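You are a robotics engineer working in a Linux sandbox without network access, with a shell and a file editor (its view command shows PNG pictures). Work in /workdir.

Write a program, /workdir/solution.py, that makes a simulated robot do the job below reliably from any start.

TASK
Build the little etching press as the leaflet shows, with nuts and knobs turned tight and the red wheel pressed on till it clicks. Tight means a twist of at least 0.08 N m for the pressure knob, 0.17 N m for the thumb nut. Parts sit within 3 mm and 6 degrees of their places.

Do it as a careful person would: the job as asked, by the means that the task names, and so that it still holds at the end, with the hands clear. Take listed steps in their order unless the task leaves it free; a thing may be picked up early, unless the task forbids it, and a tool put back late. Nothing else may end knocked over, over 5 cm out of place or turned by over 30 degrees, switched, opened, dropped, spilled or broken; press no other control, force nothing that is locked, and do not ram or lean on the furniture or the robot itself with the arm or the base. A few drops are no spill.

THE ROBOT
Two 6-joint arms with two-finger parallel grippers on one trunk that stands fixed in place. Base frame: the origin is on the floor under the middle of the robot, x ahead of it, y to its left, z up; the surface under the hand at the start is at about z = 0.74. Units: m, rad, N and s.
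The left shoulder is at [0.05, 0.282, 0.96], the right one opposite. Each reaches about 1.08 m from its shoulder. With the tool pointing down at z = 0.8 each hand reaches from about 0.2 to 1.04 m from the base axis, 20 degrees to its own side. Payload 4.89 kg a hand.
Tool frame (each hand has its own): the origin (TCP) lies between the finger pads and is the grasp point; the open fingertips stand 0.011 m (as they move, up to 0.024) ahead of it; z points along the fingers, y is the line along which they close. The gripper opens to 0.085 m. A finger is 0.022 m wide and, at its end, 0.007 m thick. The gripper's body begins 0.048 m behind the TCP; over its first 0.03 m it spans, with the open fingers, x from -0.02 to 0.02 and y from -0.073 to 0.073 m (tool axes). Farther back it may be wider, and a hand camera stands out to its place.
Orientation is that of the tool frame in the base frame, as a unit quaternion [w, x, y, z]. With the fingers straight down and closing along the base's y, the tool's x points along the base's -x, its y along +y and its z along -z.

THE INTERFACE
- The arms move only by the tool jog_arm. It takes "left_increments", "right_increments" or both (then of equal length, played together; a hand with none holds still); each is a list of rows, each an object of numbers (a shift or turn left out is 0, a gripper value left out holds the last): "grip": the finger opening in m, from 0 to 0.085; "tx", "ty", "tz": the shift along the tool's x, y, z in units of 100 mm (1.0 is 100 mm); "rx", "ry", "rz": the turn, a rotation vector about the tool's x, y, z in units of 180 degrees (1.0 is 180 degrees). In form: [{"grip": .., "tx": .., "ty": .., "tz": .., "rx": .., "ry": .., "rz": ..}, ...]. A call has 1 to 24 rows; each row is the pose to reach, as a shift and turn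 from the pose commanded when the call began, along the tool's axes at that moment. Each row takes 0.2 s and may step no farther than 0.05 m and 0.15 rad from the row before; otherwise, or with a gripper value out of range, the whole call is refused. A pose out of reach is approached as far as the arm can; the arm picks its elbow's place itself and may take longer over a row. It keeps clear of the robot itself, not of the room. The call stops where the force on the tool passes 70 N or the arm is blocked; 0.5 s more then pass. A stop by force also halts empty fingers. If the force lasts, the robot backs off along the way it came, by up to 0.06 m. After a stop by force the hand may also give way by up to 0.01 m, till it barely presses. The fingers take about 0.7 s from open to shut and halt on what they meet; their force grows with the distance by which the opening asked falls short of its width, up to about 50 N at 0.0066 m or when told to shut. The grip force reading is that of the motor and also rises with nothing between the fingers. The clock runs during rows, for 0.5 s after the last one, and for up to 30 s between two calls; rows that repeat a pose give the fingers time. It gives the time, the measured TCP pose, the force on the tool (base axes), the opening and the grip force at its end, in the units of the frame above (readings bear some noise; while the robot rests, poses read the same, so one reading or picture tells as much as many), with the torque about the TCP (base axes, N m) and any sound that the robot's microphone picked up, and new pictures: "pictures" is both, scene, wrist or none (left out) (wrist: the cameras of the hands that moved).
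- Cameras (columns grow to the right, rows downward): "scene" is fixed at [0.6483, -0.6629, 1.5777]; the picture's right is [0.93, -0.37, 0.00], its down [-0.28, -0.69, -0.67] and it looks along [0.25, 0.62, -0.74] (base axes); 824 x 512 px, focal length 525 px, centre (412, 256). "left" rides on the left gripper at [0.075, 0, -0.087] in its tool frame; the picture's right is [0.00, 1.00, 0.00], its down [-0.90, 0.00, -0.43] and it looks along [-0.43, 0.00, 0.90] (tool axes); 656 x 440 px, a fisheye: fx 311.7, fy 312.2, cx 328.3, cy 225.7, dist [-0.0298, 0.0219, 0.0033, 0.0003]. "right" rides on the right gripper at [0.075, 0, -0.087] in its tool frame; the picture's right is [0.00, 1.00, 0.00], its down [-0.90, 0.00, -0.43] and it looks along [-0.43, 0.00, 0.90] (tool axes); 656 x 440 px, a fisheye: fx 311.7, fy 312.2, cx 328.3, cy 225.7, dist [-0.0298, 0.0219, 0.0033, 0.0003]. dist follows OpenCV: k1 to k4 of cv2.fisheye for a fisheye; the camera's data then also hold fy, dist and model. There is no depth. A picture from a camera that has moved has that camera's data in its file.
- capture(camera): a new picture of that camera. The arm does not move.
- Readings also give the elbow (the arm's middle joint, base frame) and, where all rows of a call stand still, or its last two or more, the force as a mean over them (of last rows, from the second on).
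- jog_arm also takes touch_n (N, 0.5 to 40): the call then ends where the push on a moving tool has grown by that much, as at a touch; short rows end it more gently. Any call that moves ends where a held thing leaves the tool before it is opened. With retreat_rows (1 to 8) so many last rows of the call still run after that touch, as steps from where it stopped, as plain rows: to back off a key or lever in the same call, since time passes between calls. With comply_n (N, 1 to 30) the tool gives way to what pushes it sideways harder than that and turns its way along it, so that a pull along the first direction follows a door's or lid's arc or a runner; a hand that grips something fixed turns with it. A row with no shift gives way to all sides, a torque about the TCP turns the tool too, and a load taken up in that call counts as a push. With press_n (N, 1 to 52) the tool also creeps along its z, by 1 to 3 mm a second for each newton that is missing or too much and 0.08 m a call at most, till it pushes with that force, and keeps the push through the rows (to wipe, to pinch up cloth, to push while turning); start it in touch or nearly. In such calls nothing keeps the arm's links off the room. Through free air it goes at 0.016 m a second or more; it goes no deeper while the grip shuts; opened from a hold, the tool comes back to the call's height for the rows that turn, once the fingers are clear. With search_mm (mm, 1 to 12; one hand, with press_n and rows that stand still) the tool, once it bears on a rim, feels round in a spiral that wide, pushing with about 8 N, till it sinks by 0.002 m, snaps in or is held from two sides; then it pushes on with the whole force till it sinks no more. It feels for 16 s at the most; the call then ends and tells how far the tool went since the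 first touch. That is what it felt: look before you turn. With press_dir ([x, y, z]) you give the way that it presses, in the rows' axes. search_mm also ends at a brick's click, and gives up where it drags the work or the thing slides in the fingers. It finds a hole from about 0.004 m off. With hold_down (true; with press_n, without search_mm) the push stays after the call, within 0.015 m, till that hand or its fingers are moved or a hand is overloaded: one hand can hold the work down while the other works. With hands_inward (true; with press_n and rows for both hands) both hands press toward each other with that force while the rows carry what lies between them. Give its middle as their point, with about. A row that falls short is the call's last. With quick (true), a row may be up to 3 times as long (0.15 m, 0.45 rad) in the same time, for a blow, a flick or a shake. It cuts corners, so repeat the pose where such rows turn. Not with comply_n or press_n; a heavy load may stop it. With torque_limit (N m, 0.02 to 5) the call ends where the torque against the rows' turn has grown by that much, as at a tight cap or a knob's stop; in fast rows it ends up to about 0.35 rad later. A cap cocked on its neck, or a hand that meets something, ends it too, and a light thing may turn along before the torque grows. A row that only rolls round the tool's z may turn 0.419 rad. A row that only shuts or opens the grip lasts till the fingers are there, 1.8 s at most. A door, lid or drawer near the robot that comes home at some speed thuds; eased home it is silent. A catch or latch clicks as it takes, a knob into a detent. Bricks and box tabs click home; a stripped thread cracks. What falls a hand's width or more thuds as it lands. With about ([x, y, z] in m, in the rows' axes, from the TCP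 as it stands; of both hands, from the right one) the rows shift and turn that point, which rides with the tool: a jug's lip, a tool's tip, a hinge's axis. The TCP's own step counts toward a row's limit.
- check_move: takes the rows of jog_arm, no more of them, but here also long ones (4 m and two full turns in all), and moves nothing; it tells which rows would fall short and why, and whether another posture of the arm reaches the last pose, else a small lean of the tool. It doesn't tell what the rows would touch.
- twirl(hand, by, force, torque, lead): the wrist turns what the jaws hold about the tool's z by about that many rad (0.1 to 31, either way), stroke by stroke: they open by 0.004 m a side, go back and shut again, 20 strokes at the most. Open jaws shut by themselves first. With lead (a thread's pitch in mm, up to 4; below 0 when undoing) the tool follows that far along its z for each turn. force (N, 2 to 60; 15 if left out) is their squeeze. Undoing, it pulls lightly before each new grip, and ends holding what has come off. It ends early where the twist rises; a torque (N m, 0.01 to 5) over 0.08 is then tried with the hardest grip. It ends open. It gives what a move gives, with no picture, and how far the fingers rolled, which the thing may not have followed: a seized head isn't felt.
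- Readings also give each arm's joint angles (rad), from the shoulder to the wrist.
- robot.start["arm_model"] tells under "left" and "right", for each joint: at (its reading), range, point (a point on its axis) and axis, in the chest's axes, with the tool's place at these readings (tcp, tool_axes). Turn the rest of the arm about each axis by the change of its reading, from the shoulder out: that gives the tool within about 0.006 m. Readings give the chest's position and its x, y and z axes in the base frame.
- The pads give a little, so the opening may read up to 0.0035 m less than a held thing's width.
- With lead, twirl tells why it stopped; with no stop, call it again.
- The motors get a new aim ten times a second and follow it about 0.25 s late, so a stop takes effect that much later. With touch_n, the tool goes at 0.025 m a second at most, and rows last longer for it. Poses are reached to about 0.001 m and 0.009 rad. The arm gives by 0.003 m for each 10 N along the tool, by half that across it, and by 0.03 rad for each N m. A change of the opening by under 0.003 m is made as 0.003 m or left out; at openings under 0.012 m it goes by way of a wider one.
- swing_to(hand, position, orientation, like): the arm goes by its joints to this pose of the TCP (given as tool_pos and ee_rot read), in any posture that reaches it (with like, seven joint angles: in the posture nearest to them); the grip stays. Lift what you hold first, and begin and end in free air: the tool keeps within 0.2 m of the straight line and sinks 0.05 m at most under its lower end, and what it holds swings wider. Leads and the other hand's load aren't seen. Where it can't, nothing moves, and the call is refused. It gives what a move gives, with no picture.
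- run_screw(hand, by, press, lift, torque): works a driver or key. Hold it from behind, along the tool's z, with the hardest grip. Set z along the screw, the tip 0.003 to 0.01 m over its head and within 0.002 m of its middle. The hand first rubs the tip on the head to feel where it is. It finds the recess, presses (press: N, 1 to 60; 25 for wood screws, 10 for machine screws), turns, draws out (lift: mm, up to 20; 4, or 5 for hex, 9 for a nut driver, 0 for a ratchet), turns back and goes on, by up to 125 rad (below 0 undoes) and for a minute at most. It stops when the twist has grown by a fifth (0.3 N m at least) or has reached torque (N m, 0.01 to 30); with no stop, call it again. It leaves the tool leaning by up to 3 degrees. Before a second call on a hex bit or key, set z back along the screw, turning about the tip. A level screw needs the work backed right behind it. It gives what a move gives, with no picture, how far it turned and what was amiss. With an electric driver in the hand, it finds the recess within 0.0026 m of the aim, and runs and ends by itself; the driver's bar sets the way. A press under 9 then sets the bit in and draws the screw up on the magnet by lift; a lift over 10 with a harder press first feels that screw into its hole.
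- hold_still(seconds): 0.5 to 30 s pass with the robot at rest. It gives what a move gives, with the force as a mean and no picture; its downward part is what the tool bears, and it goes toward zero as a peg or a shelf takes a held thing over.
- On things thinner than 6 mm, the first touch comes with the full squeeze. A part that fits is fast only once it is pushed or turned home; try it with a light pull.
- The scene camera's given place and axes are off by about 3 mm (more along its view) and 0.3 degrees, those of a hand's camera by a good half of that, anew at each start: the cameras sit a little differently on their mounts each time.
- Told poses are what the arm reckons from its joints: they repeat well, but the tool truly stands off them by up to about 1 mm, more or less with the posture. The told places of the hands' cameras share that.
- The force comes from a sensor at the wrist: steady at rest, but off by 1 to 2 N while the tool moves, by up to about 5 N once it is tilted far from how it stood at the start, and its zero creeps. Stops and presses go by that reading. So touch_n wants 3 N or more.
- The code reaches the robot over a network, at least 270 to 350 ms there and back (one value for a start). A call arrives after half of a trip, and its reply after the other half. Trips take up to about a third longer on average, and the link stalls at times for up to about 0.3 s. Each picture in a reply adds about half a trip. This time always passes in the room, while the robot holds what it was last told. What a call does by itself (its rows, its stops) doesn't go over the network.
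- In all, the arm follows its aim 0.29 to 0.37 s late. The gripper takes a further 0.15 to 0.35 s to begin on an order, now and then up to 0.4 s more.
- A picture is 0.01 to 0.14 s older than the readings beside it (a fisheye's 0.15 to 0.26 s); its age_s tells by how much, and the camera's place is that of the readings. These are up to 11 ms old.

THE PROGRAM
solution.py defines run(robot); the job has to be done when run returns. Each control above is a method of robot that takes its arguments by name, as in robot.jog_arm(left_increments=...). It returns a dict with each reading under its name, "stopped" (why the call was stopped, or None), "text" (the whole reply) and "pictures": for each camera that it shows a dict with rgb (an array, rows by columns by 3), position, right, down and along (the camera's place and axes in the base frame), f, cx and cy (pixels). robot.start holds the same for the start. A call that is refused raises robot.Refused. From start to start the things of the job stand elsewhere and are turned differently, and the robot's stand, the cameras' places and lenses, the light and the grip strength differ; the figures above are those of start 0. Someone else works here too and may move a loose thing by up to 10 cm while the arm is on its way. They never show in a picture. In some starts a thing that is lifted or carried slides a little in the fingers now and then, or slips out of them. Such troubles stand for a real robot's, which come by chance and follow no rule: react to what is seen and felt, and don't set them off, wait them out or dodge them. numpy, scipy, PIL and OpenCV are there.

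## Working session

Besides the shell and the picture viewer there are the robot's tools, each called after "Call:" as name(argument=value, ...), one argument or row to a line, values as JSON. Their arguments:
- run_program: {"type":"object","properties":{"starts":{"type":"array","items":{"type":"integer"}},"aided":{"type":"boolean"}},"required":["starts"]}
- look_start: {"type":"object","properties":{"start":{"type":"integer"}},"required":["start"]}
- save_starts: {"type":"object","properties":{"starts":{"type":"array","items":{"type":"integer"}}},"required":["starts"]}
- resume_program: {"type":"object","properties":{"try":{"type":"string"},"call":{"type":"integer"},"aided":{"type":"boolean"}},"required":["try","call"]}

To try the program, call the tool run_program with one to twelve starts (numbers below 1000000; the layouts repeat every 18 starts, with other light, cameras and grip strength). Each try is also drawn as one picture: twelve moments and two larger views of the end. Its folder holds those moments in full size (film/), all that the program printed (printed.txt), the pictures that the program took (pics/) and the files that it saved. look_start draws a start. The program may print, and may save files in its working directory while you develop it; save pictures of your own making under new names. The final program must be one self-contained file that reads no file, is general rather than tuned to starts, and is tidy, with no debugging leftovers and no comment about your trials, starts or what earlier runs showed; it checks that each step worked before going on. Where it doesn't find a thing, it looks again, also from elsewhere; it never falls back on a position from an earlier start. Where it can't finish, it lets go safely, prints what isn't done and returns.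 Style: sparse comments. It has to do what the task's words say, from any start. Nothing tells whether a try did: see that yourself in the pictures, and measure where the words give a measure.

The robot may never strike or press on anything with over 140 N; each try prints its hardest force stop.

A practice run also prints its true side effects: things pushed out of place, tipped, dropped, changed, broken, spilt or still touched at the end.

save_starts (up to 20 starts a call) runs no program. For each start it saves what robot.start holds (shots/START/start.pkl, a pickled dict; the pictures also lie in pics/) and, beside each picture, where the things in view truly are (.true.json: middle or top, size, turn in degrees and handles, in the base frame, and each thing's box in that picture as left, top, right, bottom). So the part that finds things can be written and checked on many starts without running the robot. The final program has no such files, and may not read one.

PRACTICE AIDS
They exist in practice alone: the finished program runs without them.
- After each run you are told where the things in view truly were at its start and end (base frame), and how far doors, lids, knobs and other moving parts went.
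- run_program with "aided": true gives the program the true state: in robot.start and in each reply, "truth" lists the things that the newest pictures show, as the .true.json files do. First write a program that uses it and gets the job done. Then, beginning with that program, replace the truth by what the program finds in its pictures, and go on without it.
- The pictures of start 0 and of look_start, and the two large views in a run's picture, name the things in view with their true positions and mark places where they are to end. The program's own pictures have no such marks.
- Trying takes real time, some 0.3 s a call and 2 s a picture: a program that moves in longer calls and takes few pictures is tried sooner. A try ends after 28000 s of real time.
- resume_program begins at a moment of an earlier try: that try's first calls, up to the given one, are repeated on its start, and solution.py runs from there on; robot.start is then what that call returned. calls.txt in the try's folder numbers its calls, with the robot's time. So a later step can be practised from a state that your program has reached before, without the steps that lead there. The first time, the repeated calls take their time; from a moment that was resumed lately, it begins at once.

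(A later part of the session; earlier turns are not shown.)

```bash
cd /workdir; cat src/f_find.py src/g_bench.py
```

```text
# ---------------------------------------------------------------- finding things

PLATE_HEIGHT = 0.761


def blueness(rgb):
    return (rgb[..., 2] - rgb[..., 0]) / (rgb[..., 2] + rgb[..., 0] + 20)


def spot_press(views):
    """The pose of the blue base plate, from where the views see blue at its height; None if they don't."""
    cell = 3 * MM
    ground = np.stack(np.meshgrid(np.arange(0.5, 1.15, cell), np.arange(-0.5, 0.5, cell), [PLATE_HEIGHT],
                                  indexing="ij"), -1)[:, :, 0]
    seen, blue = 0, 0
    for view in views:
        uv = view.project(ground)
        shown, shade = view.shows(uv), blueness(view.colours(uv))
        seen, blue = seen + shown, blue + (shown & (shade > np.median(shade[shown]) + 0.18))
    mask = ((seen > 1) & (blue > 0.7 * seen)).astype(np.uint8)
    for operation, size in ((cv2.MORPH_CLOSE, 3), (cv2.MORPH_OPEN, 7)):
        mask = cv2.morphologyEx(mask, operation, np.ones((size, size), np.uint8))
    labels = cv2.connectedComponents(mask)[1]
    points = ground[(labels == np.bincount(labels.ravel(), (blue * mask).ravel()).argmax()) & (mask > 0)]
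    if len(points) * cell ** 2 < 0.012:
        return None
    yaw = min(range(-45, 46), key=lambda a: np.ptp(points @ turn(Z, a), axis=0)[:2].prod())
    local = points @ turn(Z, yaw)
    T = pose(turn(Z, yaw) @ (local.min(0) + local.max(0)) / 2, turn(Z, yaw))
    starts = [shifted(T, np.array([x, y, 0]) * MM) for x in (-16, -8, 0, 8) for y in (-10, 0, 10)]
    views = sorted(views, key=lambda view: np.linalg.norm(view.eye - T[:3, 3] + 0.1 * X))
    freedom = twist((X, Y), (Z,), 6, 2)
    T = max((fit(views[:4], BASE, S, freedom, reaches=(8, 6, 3), step=8 * MM) for S in starts), key=lambda f: f[1])[0]
    return fit(views[:10], BASE, T, np.vstack([twist((X, Y), (Z,), 1, 0.3), twist((Z,), (), 0.3)]), None, (4, 3), 4 * MM)[0]


# Brightness, warmth and greenness beside the board's wood, and how much each varies.
TINTS = {"grey": ((-0.38, -0.29, -0.05), (0.25, 0.07, 0.04)), "steel": ((-0.1, -0.28, -0.04), (0.6, 0.12, 0.05)),
         "cream": ((0.18, -0.12, 0.0), (0.25, 0.06, 0.03)), "brass": ((-0.35, 0.62, 0.19), (0.7, 0.33, 0.09)),
         "blue": ((-0.6, -0.8, -0.01), (0.5, 0.25, 0.08)), "brown": ((-0.95, 0.1, -0.1), (0.35, 0.16, 0.06)),
         "black": ((-1.3, -0.24, -0.05), (0.5, 0.2, 0.06)), "red": ((-1.0, 0.85, -0.4), (0.7, 0.35, 0.16)),
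         "slate": ((-0.55, -0.1, -0.01), (0.5, 0.25, 0.08)), "bush": ((-0.25, 0.25, 0.06), (0.6, 0.22, 0.07))}
TABLE_TINT = (0.17, -0.27, -0.04)
PIXEL, CELL, LEVEL, RIM = 1.3 * MM, 2 * MM, 3 * MM, 56
TO_TINT = np.array([(1 / 3, 1, -0.5), (1 / 3, 0, 1), (1 / 3, -1, -0.5)], np.float32)


def tint(rgb):
    return np.log(rgb + 8) @ TO_TINT


def likeness(tints, rgb, look):
    usual, spread = np.array(TINTS[look], np.float32)
    off = tints - usual
    if look == "cream":  # bright enough to clip: such a channel may stand for any higher value
        channels = off @ np.linalg.inv(TO_TINT)
        off = np.where(rgb > 250, channels.max(-1, keepdims=True), channels) @ TO_TINT
    return 1 / (1 + ((off / spread) ** 2).sum(-1) ** 2 / 4)


def wood_tint(view, B):
    """The tint that the board's wood has in this picture. Clipped colours tell only the brightness."""
    ground = patch((-260, 140), 560, 0)[::89] * MM
    floor = floor_under(ground)
    uv = view.project(apply(B, ground + np.outer(floor, Z)))
    rgb, shown = view.colours(uv), view.shows(uv)
    tints, whole = tint(rgb) - np.outer(floor == TABLE_TOP, TABLE_TINT), shown & (rgb.max(1) < 250)
    hue = np.median(tints[whole if whole.sum() > 100 else shown, 1:], 0)
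    return np.float32([np.median(tints[shown, 0]), *hue])


class Evidence:
    """How well the views agree, for each place and height over the bench, on a level edge or on a colour."""

    def __init__(self, views, B, known):
        self.xs, self.ys = np.arange(-0.27, 0.2, CELL), np.arange(-0.56, 0.56, CELL)
        self.ground = np.stack(np.meshgrid(self.xs, self.ys, [0], indexing="ij"), -1)[:, :, 0]
        self.maps, self.layer = [], functools.lru_cache(100)(self.sum_up)
        for view in views:
            eye = apply(inverse(B), view.eye)
            axes = [np.arange(max(-0.39, 1.2 * (a[0] - e) - 0.02), min(0.39, 1.5 * (a[-1] - e) + 0.02), PIXEL, np.float32)
                    for a, e in zip((self.xs, self.ys), eye)]
            square = np.stack(np.meshgrid(*axes, np.float32([0]), indexing="ij"), -1)[:, :, 0]
            uv = np.vstack([view.project(apply(B, strip + eye * [1, 1, 0])) for strip in np.array_split(square, 8)])
            rgb, weight = view.colours(uv), view.shows(uv) * (1 + dot(square, square) / float(eye[2]) ** 2) ** -1.5
            rays = apply(inverse(B), known.outline(view, None, 1.5 * MM)[0]) - eye
            cells = np.rint((rays[:, :2] * eye[2] / -rays[:, 2:] - square[0, 0, :2]) / PIXEL).astype(int)
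            fresh = np.ones(weight.shape, np.uint8)
            fresh[tuple(cells[((cells >= 0) & (cells < fresh.shape)).all(1)].T)] = 0
            fresh = cv2.erode(fresh, np.ones((3, 3), np.uint8))
            dx, dy = (cv2.Sobel(rgb, -1, k, 1 - k, scale=1 / 8) for k in (0, 1))
            xx, xy, yy = dot(dx, dx), dot(dx, dy), dot(dy, dy)
            power = [np.sqrt(np.abs(xx * s * s - 2 * xy * s * c + yy * c * c))
                     for c, s, _ in np.float32([turn(Z, 22.5 * k)[:, 0] for k in range(8)])]
            clear = (np.maximum(power[k] - 1.5 * power[k - 4] - 1, 0) * fresh for k in range(8))
            tints = tint(rgb) - wood_tint(view, B)
            maps = {"seen": 1, **{k: cv2.blur(c / (c + 5), (2, 2)) for k, c in enumerate(clear)},
                    **{look: likeness(tints, rgb, look) for look in TINTS}}
            self.maps.append((eye, square[0, 0, :2].copy(),
                              {key: np.pad((m * weight * 255).astype(np.uint8), 1) for key, m in maps.items()}))

    def sum_up(self, key, level):
        total = np.zeros((len(self.xs), len(self.ys)), np.float32)
        for eye, corner, maps in self.maps:
            i, j = (np.rint(((a - e) * eye[2] / (eye[2] - level * LEVEL) - c) / PIXEL + 1.5).astype(int)
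                    for a, e, c in zip((self.xs, self.ys), eye, corner))
            total += maps[key].take(i, 0, mode="clip").take(j, 1, mode="clip")
        return total if key == "seen" else np.pad(total / (self.layer("seen", level) + 100) * 255, RIM).astype(np.uint8)

    def match(self, points, keys):
        """The mean evidence at these points, for each shift of them over the bench."""
        score = np.zeros((len(self.xs), len(self.ys)), np.uint16)
        for (i, j, level), key in zip(np.rint(points / [CELL, CELL, LEVEL] + [RIM, RIM, 0]).astype(int), keys):
            score += self.layer(key, level)[i:i + len(self.xs), j:j + len(self.ys)]
        return score * np.float32(1 / 255 / len(points))

    def floors(self, kind, reach, tops):
        """The heights at which a part may lie, each with how likely that is at each place."""
        ground = self.ground.reshape(-1, 3)
        inside = -Shape([box((-205, 145), 400, 900, "wood")]).distance(ground)
        racks = (RESTS.distance(ground) < 0.07) & kind.racked
        found = [(TABLE_TOP, (inside < 0) * (0.7 if reach > 0.04 else 1)), (BOARD_TOP, (inside > -5 * MM) & ~racks),
                 (RACK_TOP, racks) if kind.racked else (-16.5 * MM, ((inside < 6 * MM) & (inside > -reach)) * 0.85)]
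        for height in np.unique(np.rint(tops[:, 2] / 0.005)) * 0.005:
            cells = np.rint((tops[np.abs(tops[:, 2] - height) < 0.0025] - ground[0]) / CELL).astype(int)[:, :2]
            beside = np.ones(self.ground.shape[:2], np.uint8)
            beside[tuple(np.clip(cells, 0, np.array(beside.shape) - 1).T)] = 0
            found.append((height, (cv2.distanceTransform(beside, cv2.DIST_L2, 3) * CELL < reach * 0.7) * 0.8))
        return [(height, allowed.reshape(self.ground.shape[:2])) for height, allowed in found]

    def guesses(self, kind, rest, tops):
        """The likeliest poses, in the board's frame, of a kind that lies in this way: on the bench, or on these points."""
        T, yaws, points, tangents, spots, looks = rest
        reach, found = np.hypot(*points.T[:2]).max(), []
        for height, allowed in self.floors(kind, reach, tops):
            best, best_yaw = np.zeros((2,) + allowed.shape, np.float32)
            for yaw in yaws:
                S = pose(Z * height, turn(Z, yaw))
                ways = np.rint((np.degrees(np.arctan2(tangents[:, 1], tangents[:, 0])) + yaw) / 22.5).astype(int) % 8
                first, second = (self.match(apply(S, points[half]), ways[half]) for half in (slice(22), slice(22, 44)))
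                score = np.sqrt(first * second) * (self.match(apply(S, spots), looks) + 0.1) ** 2
                best_yaw[score > best] = yaw
                best = np.maximum(best, score)
            best = (best * allowed).astype(np.float32)
            around = np.ones((int(reach / CELL / 4) * 2 + 3,) * 2, np.uint8)
            found += [(best[i, j], pose(self.ground[i, j] + Z * height, turn(Z, best_yaw[i, j])) @ T)
                      for i, j in np.argwhere((best == cv2.dilate(best, around)) & (best > 0.02))]
        return (T for _, T in sorted(found, key=lambda f: -f[0]))


@functools.lru_cache(maxsize=None)
def rests_of(kind):
    """Each way that a kind may lie: its pose, the turns that tell apart, and what shows from above."""
    found = []
    for up in kind.ups:
        R = align(unit(up), Z)
        T = pose(-(R @ kind.middle) * [1, 1, 0] - Z * (kind.skin @ R[2]).min(), R)
        shape, eye = kind.shape.at(T), Z * 0.4
        points, tangents = shape.edges(eye, MM)
        level = shape.showing(eye, points, tangents) & (np.abs(tangents[:, 2]) < 0.8)
        halves = [np.nonzero(level & (np.abs(tangents[:, :2]).argmax(1) == k))[0] for k in (0, 1)]
        keep = np.concatenate([half[np.linspace(0, len(half) - 1, 22).astype(int)] for half in halves])
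        rays = unit(np.random.default_rng(0).uniform(*np.percentile(points, (0, 100), 0), (200, 3)) - eye)
        depth, solid, _ = shape.cast(eye, rays)
        hit = np.nonzero((depth < 8) & np.isin(shape.look[solid], list(TINTS)))[0][:20]
        spots = eye + rays[hit] * depth[hit, None]
        sunk = spots * [1, 1, 0] + np.outer(spots[:, 2] * np.linspace(0.1, 1, len(hit)), Z)
        spots = np.where(shape.distance(sunk)[:, None] < -3 * MM, sunk, spots)
        same = [a for a in (15, 180, 360) if np.abs(kind.alike[:, :3, :3] - R.T @ turn(Z, a) @ R).max((1, 2)).min() < 0.01]
        step = np.degrees(3 * MM / np.hypot(*points.T[:2]).max())
        yaws = np.linspace(0, same[0], 1 if same[0] == 15 else int(same[0] / step / 2 + 1) * 2, endpoint=False)
        found.append((T, yaws, points[keep], tangents[keep], spots, shape.look[solid[hit]]))
    return found


def best_views(views, point, count):
    """The nearest views of a point, all from the same camera."""
    shown = sorted((v for v in views if v.shows(v.project(point[None]))[0]), key=lambda v: np.linalg.norm(v.eye - point))
    return [view for view in shown if view.camera == shown[0].camera][:count]


def refit(views, kind, T, freedom, others, reaches=(8, 4, 3)):
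    """Fits a part, turning it about its middle."""
    middle = pose(apply(T, kind.middle))
    step = np.clip(kind.size / 24, 1.2 * MM, 4 * MM)
    M, support = fit(views, kind.shape.at(inverse(middle) @ T), middle, freedom, others, reaches, step)
    return M @ inverse(middle) @ T, support


def backing(views, part, others):
    """How well the views bear out each point of a part's edges, and the mean of that across its weakest way."""
    middle = pose(part.middle)
    found = measure(views, part.shape.at(inverse(middle)), middle, others, 3, 1.5 * MM)
    if not found:
        return np.zeros(1), 0.0
    (place, weight), J = edge_peaks(*found[:2]), found[2][:, :2]
    edges = (weight * np.exp(-place ** 2 / 2)).max(1)
    return edges, np.linalg.eigvals(np.linalg.solve(J.T @ J + np.eye(2), (J.T * edges) @ J)).real.min()


def judge(views, part, others, B):
    """How well the edges bear a part out, whether its colours do, and how much speaks for it in all."""
    shape, samples = part.shape, []
    points = apply(part.T, part.kind.skin[::len(part.kind.skin) // 500 + 1]) * 0.85 + part.middle * 0.15
    for view in views:
        rays, uv = unit(points - view.eye), view.project(points)
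        depth, solid, _ = shape.cast(view.eye, rays)
        seen = (depth < others.cast(view.eye, rays)[0]) & (depth < 8) & view.shows(uv)
        rgb = view.colours(uv)[seen]
        samples.append((shape.look[solid[seen]], rgb, tint(rgb) - wood_tint(view, B)))
    looks, rgb, tints = (np.concatenate(a) for a in zip(*samples))
    shown = sorted((look for look in TINTS if (looks == look).sum() > 5), key=lambda look: -(looks == look).sum())
    colours = np.array([likeness(tints, rgb, look)[looks == look].mean() for look in shown])
    if not len(colours):
        return 0.0, False, 0.0
    edges, weakest = backing(views, part, others)
    total = (edges - 0.17).sum() / len(views) * (1 + (colours - 0.35).sum())
    return min(edges.mean(), 2 * weakest), colours[0] > 0.48 and colours.min() > 0.17, total


def floor_under(points):
    """The height of the board or the table under points in the board's frame."""
    return np.where(BOARD.distance(points * [1, 1, 0] + Z * BOARD_TOP) < 0.1 * MM, BOARD_TOP, TABLE_TOP)


def drop_under(points, others):
    """How far each point stands over what lies beneath it. What towers over a point doesn't count."""
    eye = points.mean(0) + 5 * Z
    drop = others.cast(eye, unit(points - eye))[0] - np.linalg.norm(points - eye, axis=1)
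    return np.where(drop < -0.025, 1.0, drop)


TIPS = [turn(Z, way) @ X * np.radians(degrees) for degrees in (2, 4, 7, 11, 16, 22) for way in range(0, 360, 30)]


def settle(views, part, others):
    """Fits a part that rests flat or, where the ground is uneven, may have tipped."""
    kind, skin = part.kind, part.kind.skin[::len(part.kind.skin) // 400 + 1]
    flat = np.vstack([twist((X, Y), (Z,), 2.5, 4), twist((Z,), (), 0.2)])
    tipped = twist((X, Y, Z), (X, Y, Z), 1.5, np.degrees(3 * MM / kind.size))

    def let_down(tip):
        T = turned(part.T, spin(tip), part.middle)
        return shifted(T, -Z * drop_under(apply(T, skin), others).min())

    level, support = refit(views, kind, part.T, flat, others)
    fits, points = [(support + 0.03, level)], apply(part.T, skin)
    if np.ptp(points[:, 2] - drop_under(points, others)) > 2 * MM or gap(let_down(0 * X), part.T)[0] > 2 * MM:
        lowest = min([0 * X] + TIPS, key=lambda tip: apply(let_down(tip), kind.middle)[2])
        for share in (0, 0.5, 1) if lowest.any() else (0,):
            T, support = refit(views[:4], kind, let_down(lowest * share), flat, others, (8, 4))
            if support > 0.17:
                fits.append(refit(views, kind, T, tipped, others, (6, 4, 3))[::-1])
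    part.T = max(fits, key=lambda f: f[0])[1]


def rival(view, part, others, B):
    """Another way of lying on its spot that a close view bears out better than a part's own, or None."""
    kind = part.kind
    ground = part.middle * [1, 1, 0] + Z * apply(part.T, kind.skin)[:, 2].min()
    poses = [pose(ground, turn(Z, yaw)) @ T for T, yaws, *_ in rests_of(kind)
             for yaw in np.arange(0, yaws[-1] + 1, 15 if kind.size < 0.06 else 6)]
    fits = [refit([view], kind, T, twist((X, Y), (Z,), 3, 6), others, (12, 6, 3))[0] for T in poses]
    ranked = sorted(((backing([view], Part(kind, T), others)[0], T) for T in [part.T] + fits),
                    key=lambda f: -(f[0] - 0.25).sum())
    own = next(edges for edges, T in ranked if min(gap(T @ S, part.T)[1] for S in kind.alike) < 0.4)
    best, T = ranked[0]
    note("rival", own.mean(), best.mean(), ((best - 0.25).sum() - (own - 0.25).sum()) / len(own), Part(kind, T).side_up)
    clearer = best.mean() > 0.33 and (best - 0.25).sum() > (own - 0.225).sum()
    return T if clearer and judge([view], Part(kind, T), others, B)[2] > judge([view], part, others, B)[2] else None


def flat_tops(shape):
    """Points on those upper faces of a shape that are wide enough for a dropped part to stay on."""
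    faces = [Shape([s]).skin(4 * MM) for s in shape.solids if not s[0] and np.sort(s[3])[1] > 5 * MM]
    points = np.vstack([p[p[:, 2] > p[:, 2].max() - MM] for p in faces])
    return points[(points[:, 2] < 0.08) & (shape.distance(points + Z * 0.003) > 0)]


def clashes(part, shape):
    return shape.near(part.middle, part.kind.size).distance(apply(part.T, part.kind.core)).min() < -0.5 * MM


def find_parts(views, B, kinds, known):
    """Finds a part for each of these kinds beside what is known, the clearest first. B is the board's frame."""
    scenery, solid = known + FURNITURE.at(B), known + (RESTS + KEEP_OUT).at(B)
    evidence = Evidence(views, B, scenery)
    tops = flat_tops((known + RESTS.at(B)).at(inverse(B))) if len(kinds) < 6 else np.zeros((0, 3))
    guesses = {kind: [(evidence.guesses(kind, rest, tops), rest[1][-1] > 180) for rest in rests_of(kind)]
               for kind in set(kinds)}
    del evidence.layer, evidence
    missing, tried, found = list(kinds), [], []

    def weigh(part):
        best, others = best_views(views, part.middle, 6), scenery.near(part.middle, 0.2)
        if len(best) < 2:
            return 0.0
        settle(best, part, others)
        tried.append((*judge(best, part, others, B), part))
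        return tried[-1][0]

    for more, enough in ((1, 0.45), (2, 0.35), (4, 0.3), (6, 0.27), (8, 0.25)):
        for kind in dict.fromkeys(missing):
            for poses, sided in guesses[kind]:
                free = (part for part in (Part(kind, B @ T) for T in poses) if not clashes(part, solid))
                for part in itertools.islice(free, missing.count(kind) + more):
                    other_way = Part(kind, turned(part.T, turn(Z, 180), part.middle))
                    if weigh(part) > 0.22 and sided:
                        weigh(other_way)
        rivals = []
        for edges, coloured, _, part in sorted(tried, key=lambda t: -t[2]):
            if part.kind in missing and coloured and not any(clashes(part, shape) for shape in rivals + [solid]):
                rivals.append(part.shape)
                if edges > enough:
                    missing.remove(part.kind)
                    found.append(part)
                    solid += part.shape
                    note("found", part.kind.name, enough, edges, apply(inverse(B), part.middle) / MM, angle(part.T[:3, 2], Z))
    return found


# ---------------------------------------------------------------- the bench

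class Bench:
    """The arms, the board (B), the press (P) and the parts, as far as they are known."""

    def __init__(self, robot):
        self.B, self.P, self.parts, self.surveys = None, None, [], 0
        self.arms = [Arm(robot, name) for name in ("left", "right")]

    def loose(self, kind=None):
        return [part for part in self.parts if not part.built and kind in (None, part.kind)]

    def press(self, *without):
        return sum((part.shape for part in self.parts if part.built and part not in without), BASE.at(self.P))

    def things(self, *without):
        return sum((p.shape for p in self.loose() if p not in without), FURNITURE.at(self.B) + self.press(*without))

    def room(self, *without):
        if self.B is None:
            return Room(Shape([box((560, 1500), 900, (700, 915), "rack")]))
        return Room(self.things(*without) + KEEP_OUT.at(self.B))

    def travel(self, arm, goal, opening=None, look=False):
        """Takes the hand to a pose through free air."""
        if goal is None:
            raise Trouble("a place is out of reach")
        opening = arm.opening if opening is None else opening
        width = opening if arm.part is None else arm.width
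        room = self.room(arm.part)
        if not arm.part and opening > arm.opening and room.clearance(arm.aim, opening) < 3 * MM:
            lift(arm, Z * 0.03)
        path = route(arm, room, goal, width, 0.04 if arm.part is None else 0.03)
        stopped = arm.follow(path + [goal] * (2 if look else 0), None if arm.part else opening, look)
        if stopped:
            raise Trouble(f"the {arm.name} arm was {stopped}")
        return arm.view() if look else None

    def park(self, arm):
        rest = pose((0.42, -0.56 * arm.side, 1.02), DOWN)
        if gap(arm.T, rest)[0] > 0.02:
            self.travel(arm, rest)

    def other(self, arm):
        return self.arms[self.arms[0] is arm]

    def go(self, arm, goal, opening=None, look=False):
        self.park(self.other(arm))
        return self.travel(arm, goal, opening, look)

    def survey(self):
        """Pictures of the whole work area from above; each survey takes them from other places."""
        views, R = [], turn(Z, (0, 30, -30)[self.surveys % 3]) @ DOWN
        for arm, ys in zip(self.arms, ((0.40, 0.24, 0.08), (-0.40, -0.24, -0.08))):
            spots = [(x, y + stagger - 0.04 * (self.surveys % 2))
                     for x, stagger, order in ((0.63, -0.03, 1), (0.73, 0.03, -1), (0.82, 0, 1)) for y in ys[::order]]
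            shots = [self.go(arm, arm.drawn_in(pose((x, y, 0.965), R)), WIDE_OPEN, True) for x, y in spots]
            views += shots if self.surveys else arm.calibrate(shots)
        self.surveys += 1
        return views

    def take_stock(self, kinds, step):
        """Surveys the bench till a loose part of each of these kinds is known, three times at the most."""
        for _ in range(3):
            views = self.survey()
            if self.B is None:
                self.B = self.P = spot_press(views)
                if self.B is None:
                    continue
            self.parts = [part for part in self.parts if part.built or self.still_there(views, part)]
            missing = collections.Counter(kinds) - collections.Counter(part.kind for part in self.loose())
            if missing:
                known = sum((part.shape for part in self.loose()), self.press())
                self.parts += find_parts(views, self.B, list(missing.elements()), known)
            if len(self.loose(step.kind)) < kinds.count(step.kind):
                self.look_in_seat(views, step)
            note("stock", len(self.loose()), len(kinds), [k.name for k in missing] if len(missing) < 6 else "", survey=views)
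            if len(self.loose()) >= len(kinds):
                return

    def still_there(self, views, part):
        views, others = best_views(views, part.middle, 6), self.things(part).near(part.middle, 0.2)
        if len(views) < 2:
            return False
        settle(views, part, others)
        edges, coloured, _ = judge(views, part, others, self.B)
        return coloured and edges > (0.4 if len(part.kind.ups) > 1 else 0.28)

    def look_in_seat(self, views, step):
        """Looks whether a missing part has dropped into its seat."""
        part = Part(step.kind, self.P @ step.seat)
        views, others = best_views(views, part.middle, 5), self.things()
        if len(views) > 1 and not clashes(part, others):
            part.T = refit(views, part.kind, self.sight(views, part) @ step.seat, step.play, others)[0]
            edges, coloured, _ = judge(views, part, others, self.B)
            note("in seat", edges, coloured, (inverse(self.P) @ part.T)[:3, 3] / MM)
            if coloured and edges > 0.3:
                part.way = self.P[:3, :3] @ step.way
                self.parts.append(part)

    def sight(self, views, part):
        """The pose of the press as these views show it around a part. Follows the press if it has slid."""
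        centre = pose(part.middle)
        shape = self.press(part).at(inverse(centre))
        slight = np.vstack([twist((X, Y, Z), (Z,), 0.7, 0.15), twist((), (X, Y), 0, 0.1)])
        T, support = fit(views, shape, centre, slight, part.shape, (5, 3))
        if support < 0.35:
            starts = [shifted(centre, np.array([x, y, 0]) * MM) for x in (-6, 0, 6, 12) for y in (-6, 0, 6)]
            found = [fit(views, shape, S, twist((X, Y), (Z,), 3, 1.5), part.shape, (8, 5, 3), 4 * MM) for S in starts]
            S, better = max(found, key=lambda f: f[1])
            note("press lost", support, better, (S[:3, 3] - centre[:3, 3]) / MM)
            if better > support + 0.12:
                self.follow_press(S @ inverse(centre) @ self.P, 1)
                return self.P
        note("press", support, (T[:3, 3] - centre[:3, 3]) / MM, np.degrees(rotvec(T[:3, :3])), (self.P[:3, 3] - self.B[:3, 3]) / MM)
        seen = T @ inverse(centre) @ self.P
        if support > 0.35:
            self.follow_press(seen, 0.4)
        return seen

    def follow_press(self, seen, share):
        """Lets the known press slide on the board, by a share of the way to where it is seen."""
        yaw = rotvec(seen[:3, :3] @ self.P[:3, :3].T) * Z
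        P = nudge(self.P, share * np.r_[(seen - self.P)[:3, 3] * [1, 1, 0], yaw])
        for part in self.parts:
            if part.built:
                part.T = P @ inverse(self.P) @ part.T
        self.P = P

    def free_places(self, part, rest):
        """For the spots on the board with the most room, the best first: the poses in which a part can lie there."""
        spots = np.array([(x, y, -12) for x in range(-190, 0, 10) for y in range(-380, 380, 10)]) * MM
        others = Shape(s for s in self.things(part).solids if s[4] not in ("table", "wood")).at(inverse(self.B))
        beside_press = np.maximum(-spots[:, 0] - 0.06, np.abs(spots[:, 1]) - 0.11)
        room = np.minimum(others.distance(spots + Z * 0.004), beside_press * 0.7)
        rim = np.minimum(spots[:, 0] + 0.205, 0.4 - np.abs(spots[:, 1]))
        worth = np.minimum(room, 0.075) + np.minimum(rim, 0.045) - 0.02 * np.abs(spots[:, 1])
        skin, spins = part.kind.shape.skin(9 * MM), part.kind.alike[::len(part.kind.alike) // 12 or 1]
        for _ in range(4):
            best = spots[worth.argmax()]
            worth[np.linalg.norm(spots - best, axis=1) < 0.06] = -np.inf
            poses = [pose(best, turn(Z, yaw)) @ rest for yaw in range(0, 360, 30)]
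            yield [self.B @ T @ S for T in poses if others.distance(apply(T, skin)).min() > 0.01
                   and floor_under(apply(T, skin)).min() == BOARD_TOP for S in spins]
```

```bash
cd /workdir; cat src/h_hand.py src/i_screw.py
```

```text
# ---------------------------------------------------------------- taking and leaving parts

def close_on(arm, part, grip, width):
    """Goes straight to a part that lies ahead of the open hand and shuts the fingers on it, or else backs out."""
    hand, start, opening = part.T @ grip, arm.aim, arm.opening
    ahead = unit(start[:3, 3] - hand[:3, 3])
    path = arm.line(shifted(hand, ahead * min(0.02, gap(start, hand)[0]))) + [hand]
    for _ in range(2):
        if not arm.follow(path, touch_n=8) or gap(arm.T, hand)[0] < 2.5 * MM:
            break
        path = arm.line(hand)
    else:
        arm.move(start, 0.02)
        raise Trouble("the fingers met something on their way to it")
    arm.grip(width - 0.01 if part.kind.racked else 0)
    note("closed", arm.width / MM, width / MM, (arm.T[:3, 3] - hand[:3, 3]) / MM, arm.force)
    if not -3.5 * MM < arm.width - width < 2.5 * MM:
        arm.grip(opening)
        arm.move(start, 0.02)
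        raise Trouble("the fingers did not take it as they should")
    missed = (inverse(hand) @ arm.T)[:3, 3] * [1, 0, 1]
    arm.part, part.grip, part.width = part, grip @ pose(missed), width


def confirm(bench, part, view):
    """Corrects a part's pose by a view from just above it. Raises if it doesn't lie as planned for."""
    kind, planned, others = part.kind, part.T, bench.things(part).near(part.middle, 0.25)
    T, support = refit([view], kind, planned, twist((X, Y), (Z,), 2, 2), others)
    seen = Part(kind, T)
    support = min(support, 2 * backing([view], seen, others)[1])
    note("hover", part.kind.name, support, (T[:3, 3] - planned[:3, 3]) / MM, np.degrees(gap(T, planned)[1]), view=view, shapes=[part.kind.shape.at(T)], others=bench.things(part))
    if len(kind.ups) > 1 and kind is not FRAME and (support < 0.5 or not part.ready):
        other = rival(view, seen, others, bench.B)
        if other is not None:
            part.T = other
            raise Mistaken("it lies otherwise than it seemed")
    if support > 0.24 and gap(T, planned)[0] < 5 * MM:
        part.T = T
    elif support > 0.4:
        part.T = T
        raise Mistaken("it lies a little off")
    elif not part.doubted:
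        part.doubted = True
        raise Trouble("it is not where it was")


def pick(bench, part, plan):
    arm, visit = plan.arm, plan.visits[0]
    view = bench.go(arm, shifted(visit.T @ plan.grip, visit.way), visit.opening, look=True)
    part.T = visit.T
    confirm(bench, part, view)
    part.origin, part.planned = visit._replace(T=part.T), plan.grip
    arm.move(shifted(part.T @ plan.grip, visit.way))
    close_on(arm, part, plan.grip, plan.width)
    lift(arm, visit.way)


def lift(arm, way):
    """Draws the hand out in a straight line."""
    stopped = arm.move(shifted(arm.aim, way), 0.015)
    if stopped:
        raise Trouble(f"the {arm.name} arm was {stopped}")


def holds(arm):
    return arm.part is not None and arm.width > arm.part.width - 5 * MM


def measure_grip(bench, arm, view):
    """Measures how the part sits in the fingers."""
    part, (x, y, z) = arm.part, view.tool[:3, :3].T
    if not holds(arm):
        raise Trouble("it slipped out of the fingers")
    centre, others = pose(view.tool[:3, 3] + z * 0.01), bench.things(part)
    guess = inverse(centre) @ view.tool @ inverse(part.grip)
    shape, freedom = part.kind.shape.at(guess), np.vstack([twist((x, z), (y,), 1.5, 2), twist((y,), (x, z), 0.4, 0.3)])
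    slides = [np.zeros(6)] + [np.r_[(a * x + b * z) * 0.004, c * y * 0.12]
                              for a, b, c in itertools.product((-1, 0, 1), (0, 1, 2), (-1, 0, 1)) if (a + b + c) % 2]
    found = [fit([view], shape, nudge(centre, s), freedom, others, (8, 4, 3), 1.5 * MM) for s in slides]
    T, support = max(found, key=lambda f: f[1] + 0.06 * (f is found[0]))
    part.T = (T if support > 0.2 else centre) @ guess
    part.grip = inverse(part.T) @ view.tool
    note("held", support, found[0][1], (T[:3, 3] - centre[:3, 3]) @ view.tool[:3, :3] / MM, np.degrees(rotvec(T[:3, :3])) @ view.tool[:3, :3], view=view, shapes=[part.shape])


def still_suits(bench, arm, visit):
    """Whether the hand can leave its part there with the grip that it now has."""
    part = arm.part
    far, wide = gap(part.planned, part.grip)
    stop = Stop([visit.T], visit.way, (visit.opening - part.width,), -0.5 * MM)
    return far < 2.5 * MM and wide < 0.05 or bool(
        plan_grip([arm], bench.room(part), part.kind, (part.grip[None], np.array([part.width]), 0), [stop]))


def bring(bench, arm, visit):
    """Takes the held part to just outside its way in, and measures the grip. Gives the view from there."""
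    outside = shifted(visit.T @ arm.part.grip, visit.way + unit(visit.way) * 0.012)
    view = bench.go(arm, arm.drawn_in(outside), look=True)
    measure_grip(bench, arm, view)
    return view


def lower(arm, seat, way, slack=2.2 * MM, pushes=9):
    """Brings the held part home along its way, feeling round where it catches. Tells whether it got there."""
    hand, out = seat @ arm.part.grip, unit(way)
    arm.move(shifted(hand, way))
    left, searches = np.linalg.norm(way), [3, 4]
    for _ in range(pushes):
        ahead = (arm.aim[:3, 3] - hand[:3, 3]) @ out
        stopped = arm.move(shifted(arm.aim, -out * (ahead + 0.004)), 0.01, touch_n=12 if arm.part.kind.size > 0.05 else 8)
        before, left = left, (arm.T[:3, 3] - hand[:3, 3]) @ out
        note("lowered", stopped and stopped[30:70], (arm.T[:3, 3] - hand[:3, 3]) / MM, arm.force, arm.torque)
        if not holds(arm):
            raise Trouble("it slipped out of the fingers")
        if left < slack:
            return True
        if "blocked" in (stopped or ""):
            break
        if before - left < 1.5 * MM:
            if not searches:
                break
            arm.press(-out, 10, search_mm=searches.pop(0))
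            note("searched", (arm.T[:3, 3] - hand[:3, 3]) / MM, arm.force, arm.reply["stopped"])
    lift(arm, way - out * left)
    return False


def wag(arm):
    """Swings the far end of a long part to and fro while tipping it down, so that it drops between its guides."""
    start, pivot = arm.aim, apply(arm.aim, Z * tip_of(arm.width))
    far = unit((apply(arm.aim @ inverse(arm.part.grip), arm.part.kind.middle) - pivot) * [1, 1, 0])
    yaws = 1.8 * np.sin(np.linspace(0, 3 * np.pi, 19))
    path = [turned(start, turn(Z, yaw) @ turn(np.cross(Z, far), 0.7 + 0.1 * k), pivot) for k, yaw in enumerate(yaws)]
    arm.follow(path + path[-1:])
    note("wagged", (arm.T - start)[:3, 3] / MM, np.degrees(rotvec(arm.T[:3, :3] @ start[:3, :3].T)), arm.force, arm.torque)


def release(arm, visit, square=False):
    """Lets go and draws the hand out. To square the felts, it first pinches the lower one along with the upper."""
    part, arm.part = arm.part, None
    part.T, part.way, part.doubted = arm.T @ inverse(part.grip), visit.way, False
    arm.grip(visit.opening)
    if square:
        arm.move(shifted(arm.aim, Z * ((visit.T @ part.grip - arm.aim)[2, 3] - 0.0045)), touch_n=6)
        arm.grip(part.width - 0.005)
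        note("squared", arm.width / MM, arm.force)
        arm.grip(visit.opening)
    arm.move(shifted(arm.aim, visit.way), 0.02)


def set_down(bench, arm, visit):
    """Leaves the held part on the bench."""
    part = arm.part
    for slack in (2.2, 5, 12):
        part.grip = part.planned
        bring(bench, arm, visit)
        if not still_suits(bench, arm, visit):
            part.grip = part.planned
        if lower(arm, visit.T, visit.way, slack * MM):
            release(arm, visit)
            part.T = shifted(part.T, Z * (visit.T[2, 3] - part.T[2, 3]))
            return
    raise Trouble("it cannot be set down")


# ---------------------------------------------------------------- turning nuts and knobs

class Stroke:
    """A grip on a nut or knob, and the angles between which the hand can turn with it."""

    def __init__(self, arm, grip, width, first, last):
        self.arm, self.grip, self.width, self.first, self.last = arm, grip, width, first, last
        self.loose, self.upright = width + 0.009, grip[2, 2] < -0.995

    def hand(self, seat, degrees):
        return seat @ pose(R=turn(Z, degrees)) @ self.grip

    def path(self, seat, start, end, step, lead=0.0):
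        return [self.hand(shifted(seat, Z * lead * (a - start) / 360), a)
                for a in np.linspace(start, end, int(abs(end - start) / step) + 2)[1:]]

    def angle(self, seat):
        """Where in its sweep the hand stands."""
        middle = (self.first + self.last) / 2
        return middle + np.degrees(rotvec(self.arm.T[:3, :3] @ self.hand(seat, middle)[:3, :3].T))[2]

    def go_back(self, seat, closing=None):
        """Opens the fingers and turns back to the start of the sweep."""
        back = self.path(seat, self.angle(seat), self.first, 24 if self.upright else 16)
        self.arm.follow([self.arm.aim] + back + back[-1:] * 2, self.loose, closing=closing, quick=True)

    def twist(self, seat):
        """How hard the thread resists the hand, about its own axis."""
        return (self.arm.torque + np.cross(self.arm.T[:3, 3] - seat[:3, 3], self.arm.force))[2]


def plan_stroke(arms, room, kind, seat):
    """The arm and grip with the best sweep about a seat, or None."""
    grips, widths, costs = grips_of(kind)
    angles = np.arange(-360, 361, 10)
    spins = np.array([seat @ pose(R=turn(Z, a)) for a in angles])

    def longest(ok):
        runs = [list(run) for good, run in itertools.groupby(range(len(ok)), lambda k: ok[k]) if good]
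        run = max(runs, key=len, default=[0])
        extra = max(0, len(run) - 31) // 2
        return run[extra:extra + 31]

    def worth(option):
        return option[0] + 40 / len(longest(option[3]))

    options = []
    for arm, g in itertools.product(arms, np.nonzero((grips[:, 2, 2] < -0.75) & (costs < MAKESHIFT))[0]):
        ease = strain(arm, spins @ grips[g], Z * 0.02)
        roll = np.abs(arm.joints_for(spins @ grips[g])[:, 5])
        off_axis = np.linalg.norm(grips[g][:2, 3]) / 0.01
        options.append([costs[g] + off_axis + 0.3 * ease.min(), arm, g, np.isfinite(ease) & (roll < 2.7), False])
    for _ in range(60):
        best = min(options, key=worth)
        _, arm, g, ok, checked = best
        run = longest(ok)
        if len(run) < 5:
            break
        if checked:
            return Stroke(arm, grips[g], widths[g], angles[run[-1]], angles[run[0]])
        for k in np.nonzero(ok[:36])[0]:
            if min(room.clearance(spins[k] @ grips[g], widths[g] + more) for more in (0, 0.009)) < 1.3 * MM:
                ok[k::36] = False
        best[4] = True
    return None


def tighten(stroke, seat, torque):
    """Turns on in small steps with the hardest grip. Gives the turns made, and whether the twist came up to this torque.

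    A twist counts only by as much as it drops when the fingers let go."""
    arm = stroke.arm
    stroke.go_back(seat)
    zero, tight = stroke.twist(seat), False
    for degrees in np.arange(stroke.first - 3, stroke.last, -3.5)[:18]:
        if arm.opening:
            arm.grip(0)
        arm.follow([stroke.hand(seat, degrees)] * 2)
        loaded = stroke.twist(seat)
        note("tighten", stroke.first - degrees, loaded - zero, arm.force, arm.reply.get("heard"))
        if loaded - zero > torque:
            arm.grip(stroke.loose)
            zero = stroke.twist(seat)
            note("let go", loaded - zero, arm.force)
            tight = loaded - zero > 0.9 * torque
            if tight:
                break
    return (stroke.first - degrees) / 360, tight


def screw_down(bench, part, step):
    """Turns down a nut or knob that stands on its thread. Gives the arm that did it, and whether it came tight."""
    stroke = plan_stroke(bench.arms, bench.room(part), part.kind, bench.P @ step.home)
    if stroke is None:
        raise Trouble("no hand can turn it")
    arm, height = stroke.arm, (inverse(bench.P) @ part.T)[2, 3] - step.home[2, 3]
    standing = shifted(step.home, Z * height)
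    note("stroke plan", arm.name, angle(stroke.grip[:3, 2], -Z), stroke.grip[:3, 3] / MM, stroke.first, stroke.last)
    view = bench.go(arm, arm.drawn_in(shifted(stroke.hand(bench.P @ standing, stroke.first), Z * 0.03)), stroke.loose, True)
    guess = bench.sight([view], part) @ standing
    seat, support = refit([view], part.kind, guess, twist((X, Y), (), 0.7), bench.things(part), (5, 3))
    note("standing", support, (seat[:3, 3] - guess[:3, 3]) / MM, view=view, shapes=[part.kind.shape.at(seat)], others=bench.things(part))
    seat = pose((seat if support > 0.3 else guess)[:3, 3], bench.P[:3, :3])
    arm.move(shifted(stroke.hand(seat, stroke.first), Z * 0.02))
    arm.move(stroke.hand(seat, stroke.first), 0.015, touch_n=8)
    turns, tight = height / step.pitch, False
    while turns > -3 and not tight:
        stroke.go_back(seat, stroke.width - 0.0055)
        lead, pace = step.pitch * (turns > 0), 24 if stroke.upright else 11
        free_to = max(stroke.last, stroke.first - 360 * max(0, turns - 0.1))
        path = stroke.path(seat, stroke.first, free_to, pace, lead)
        if free_to > stroke.last:
            path += stroke.path(shifted(seat, Z * lead * (free_to - stroke.first) / 360), free_to, stroke.last, 7, lead)
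        stopped = arm.follow(path, torque_limit=0.1, quick=True)
        done = max(stroke.first - stroke.angle(seat), 20) / 360
        turns, seat = turns - done, shifted(seat, -Z * lead * done)
        note("stroke", turns, arm.width / MM, arm.force, stroke.twist(seat), stopped and stopped[30:70], arm.reply.get("heard"))
        if stopped and turns < 0.6:
            done, tight = tighten(stroke, seat, step.torque)
            turns -= done
    arm.grip(stroke.loose)
    arm.move(shifted(arm.aim, Z * 0.025), 0.02)
    return arm, tight
```

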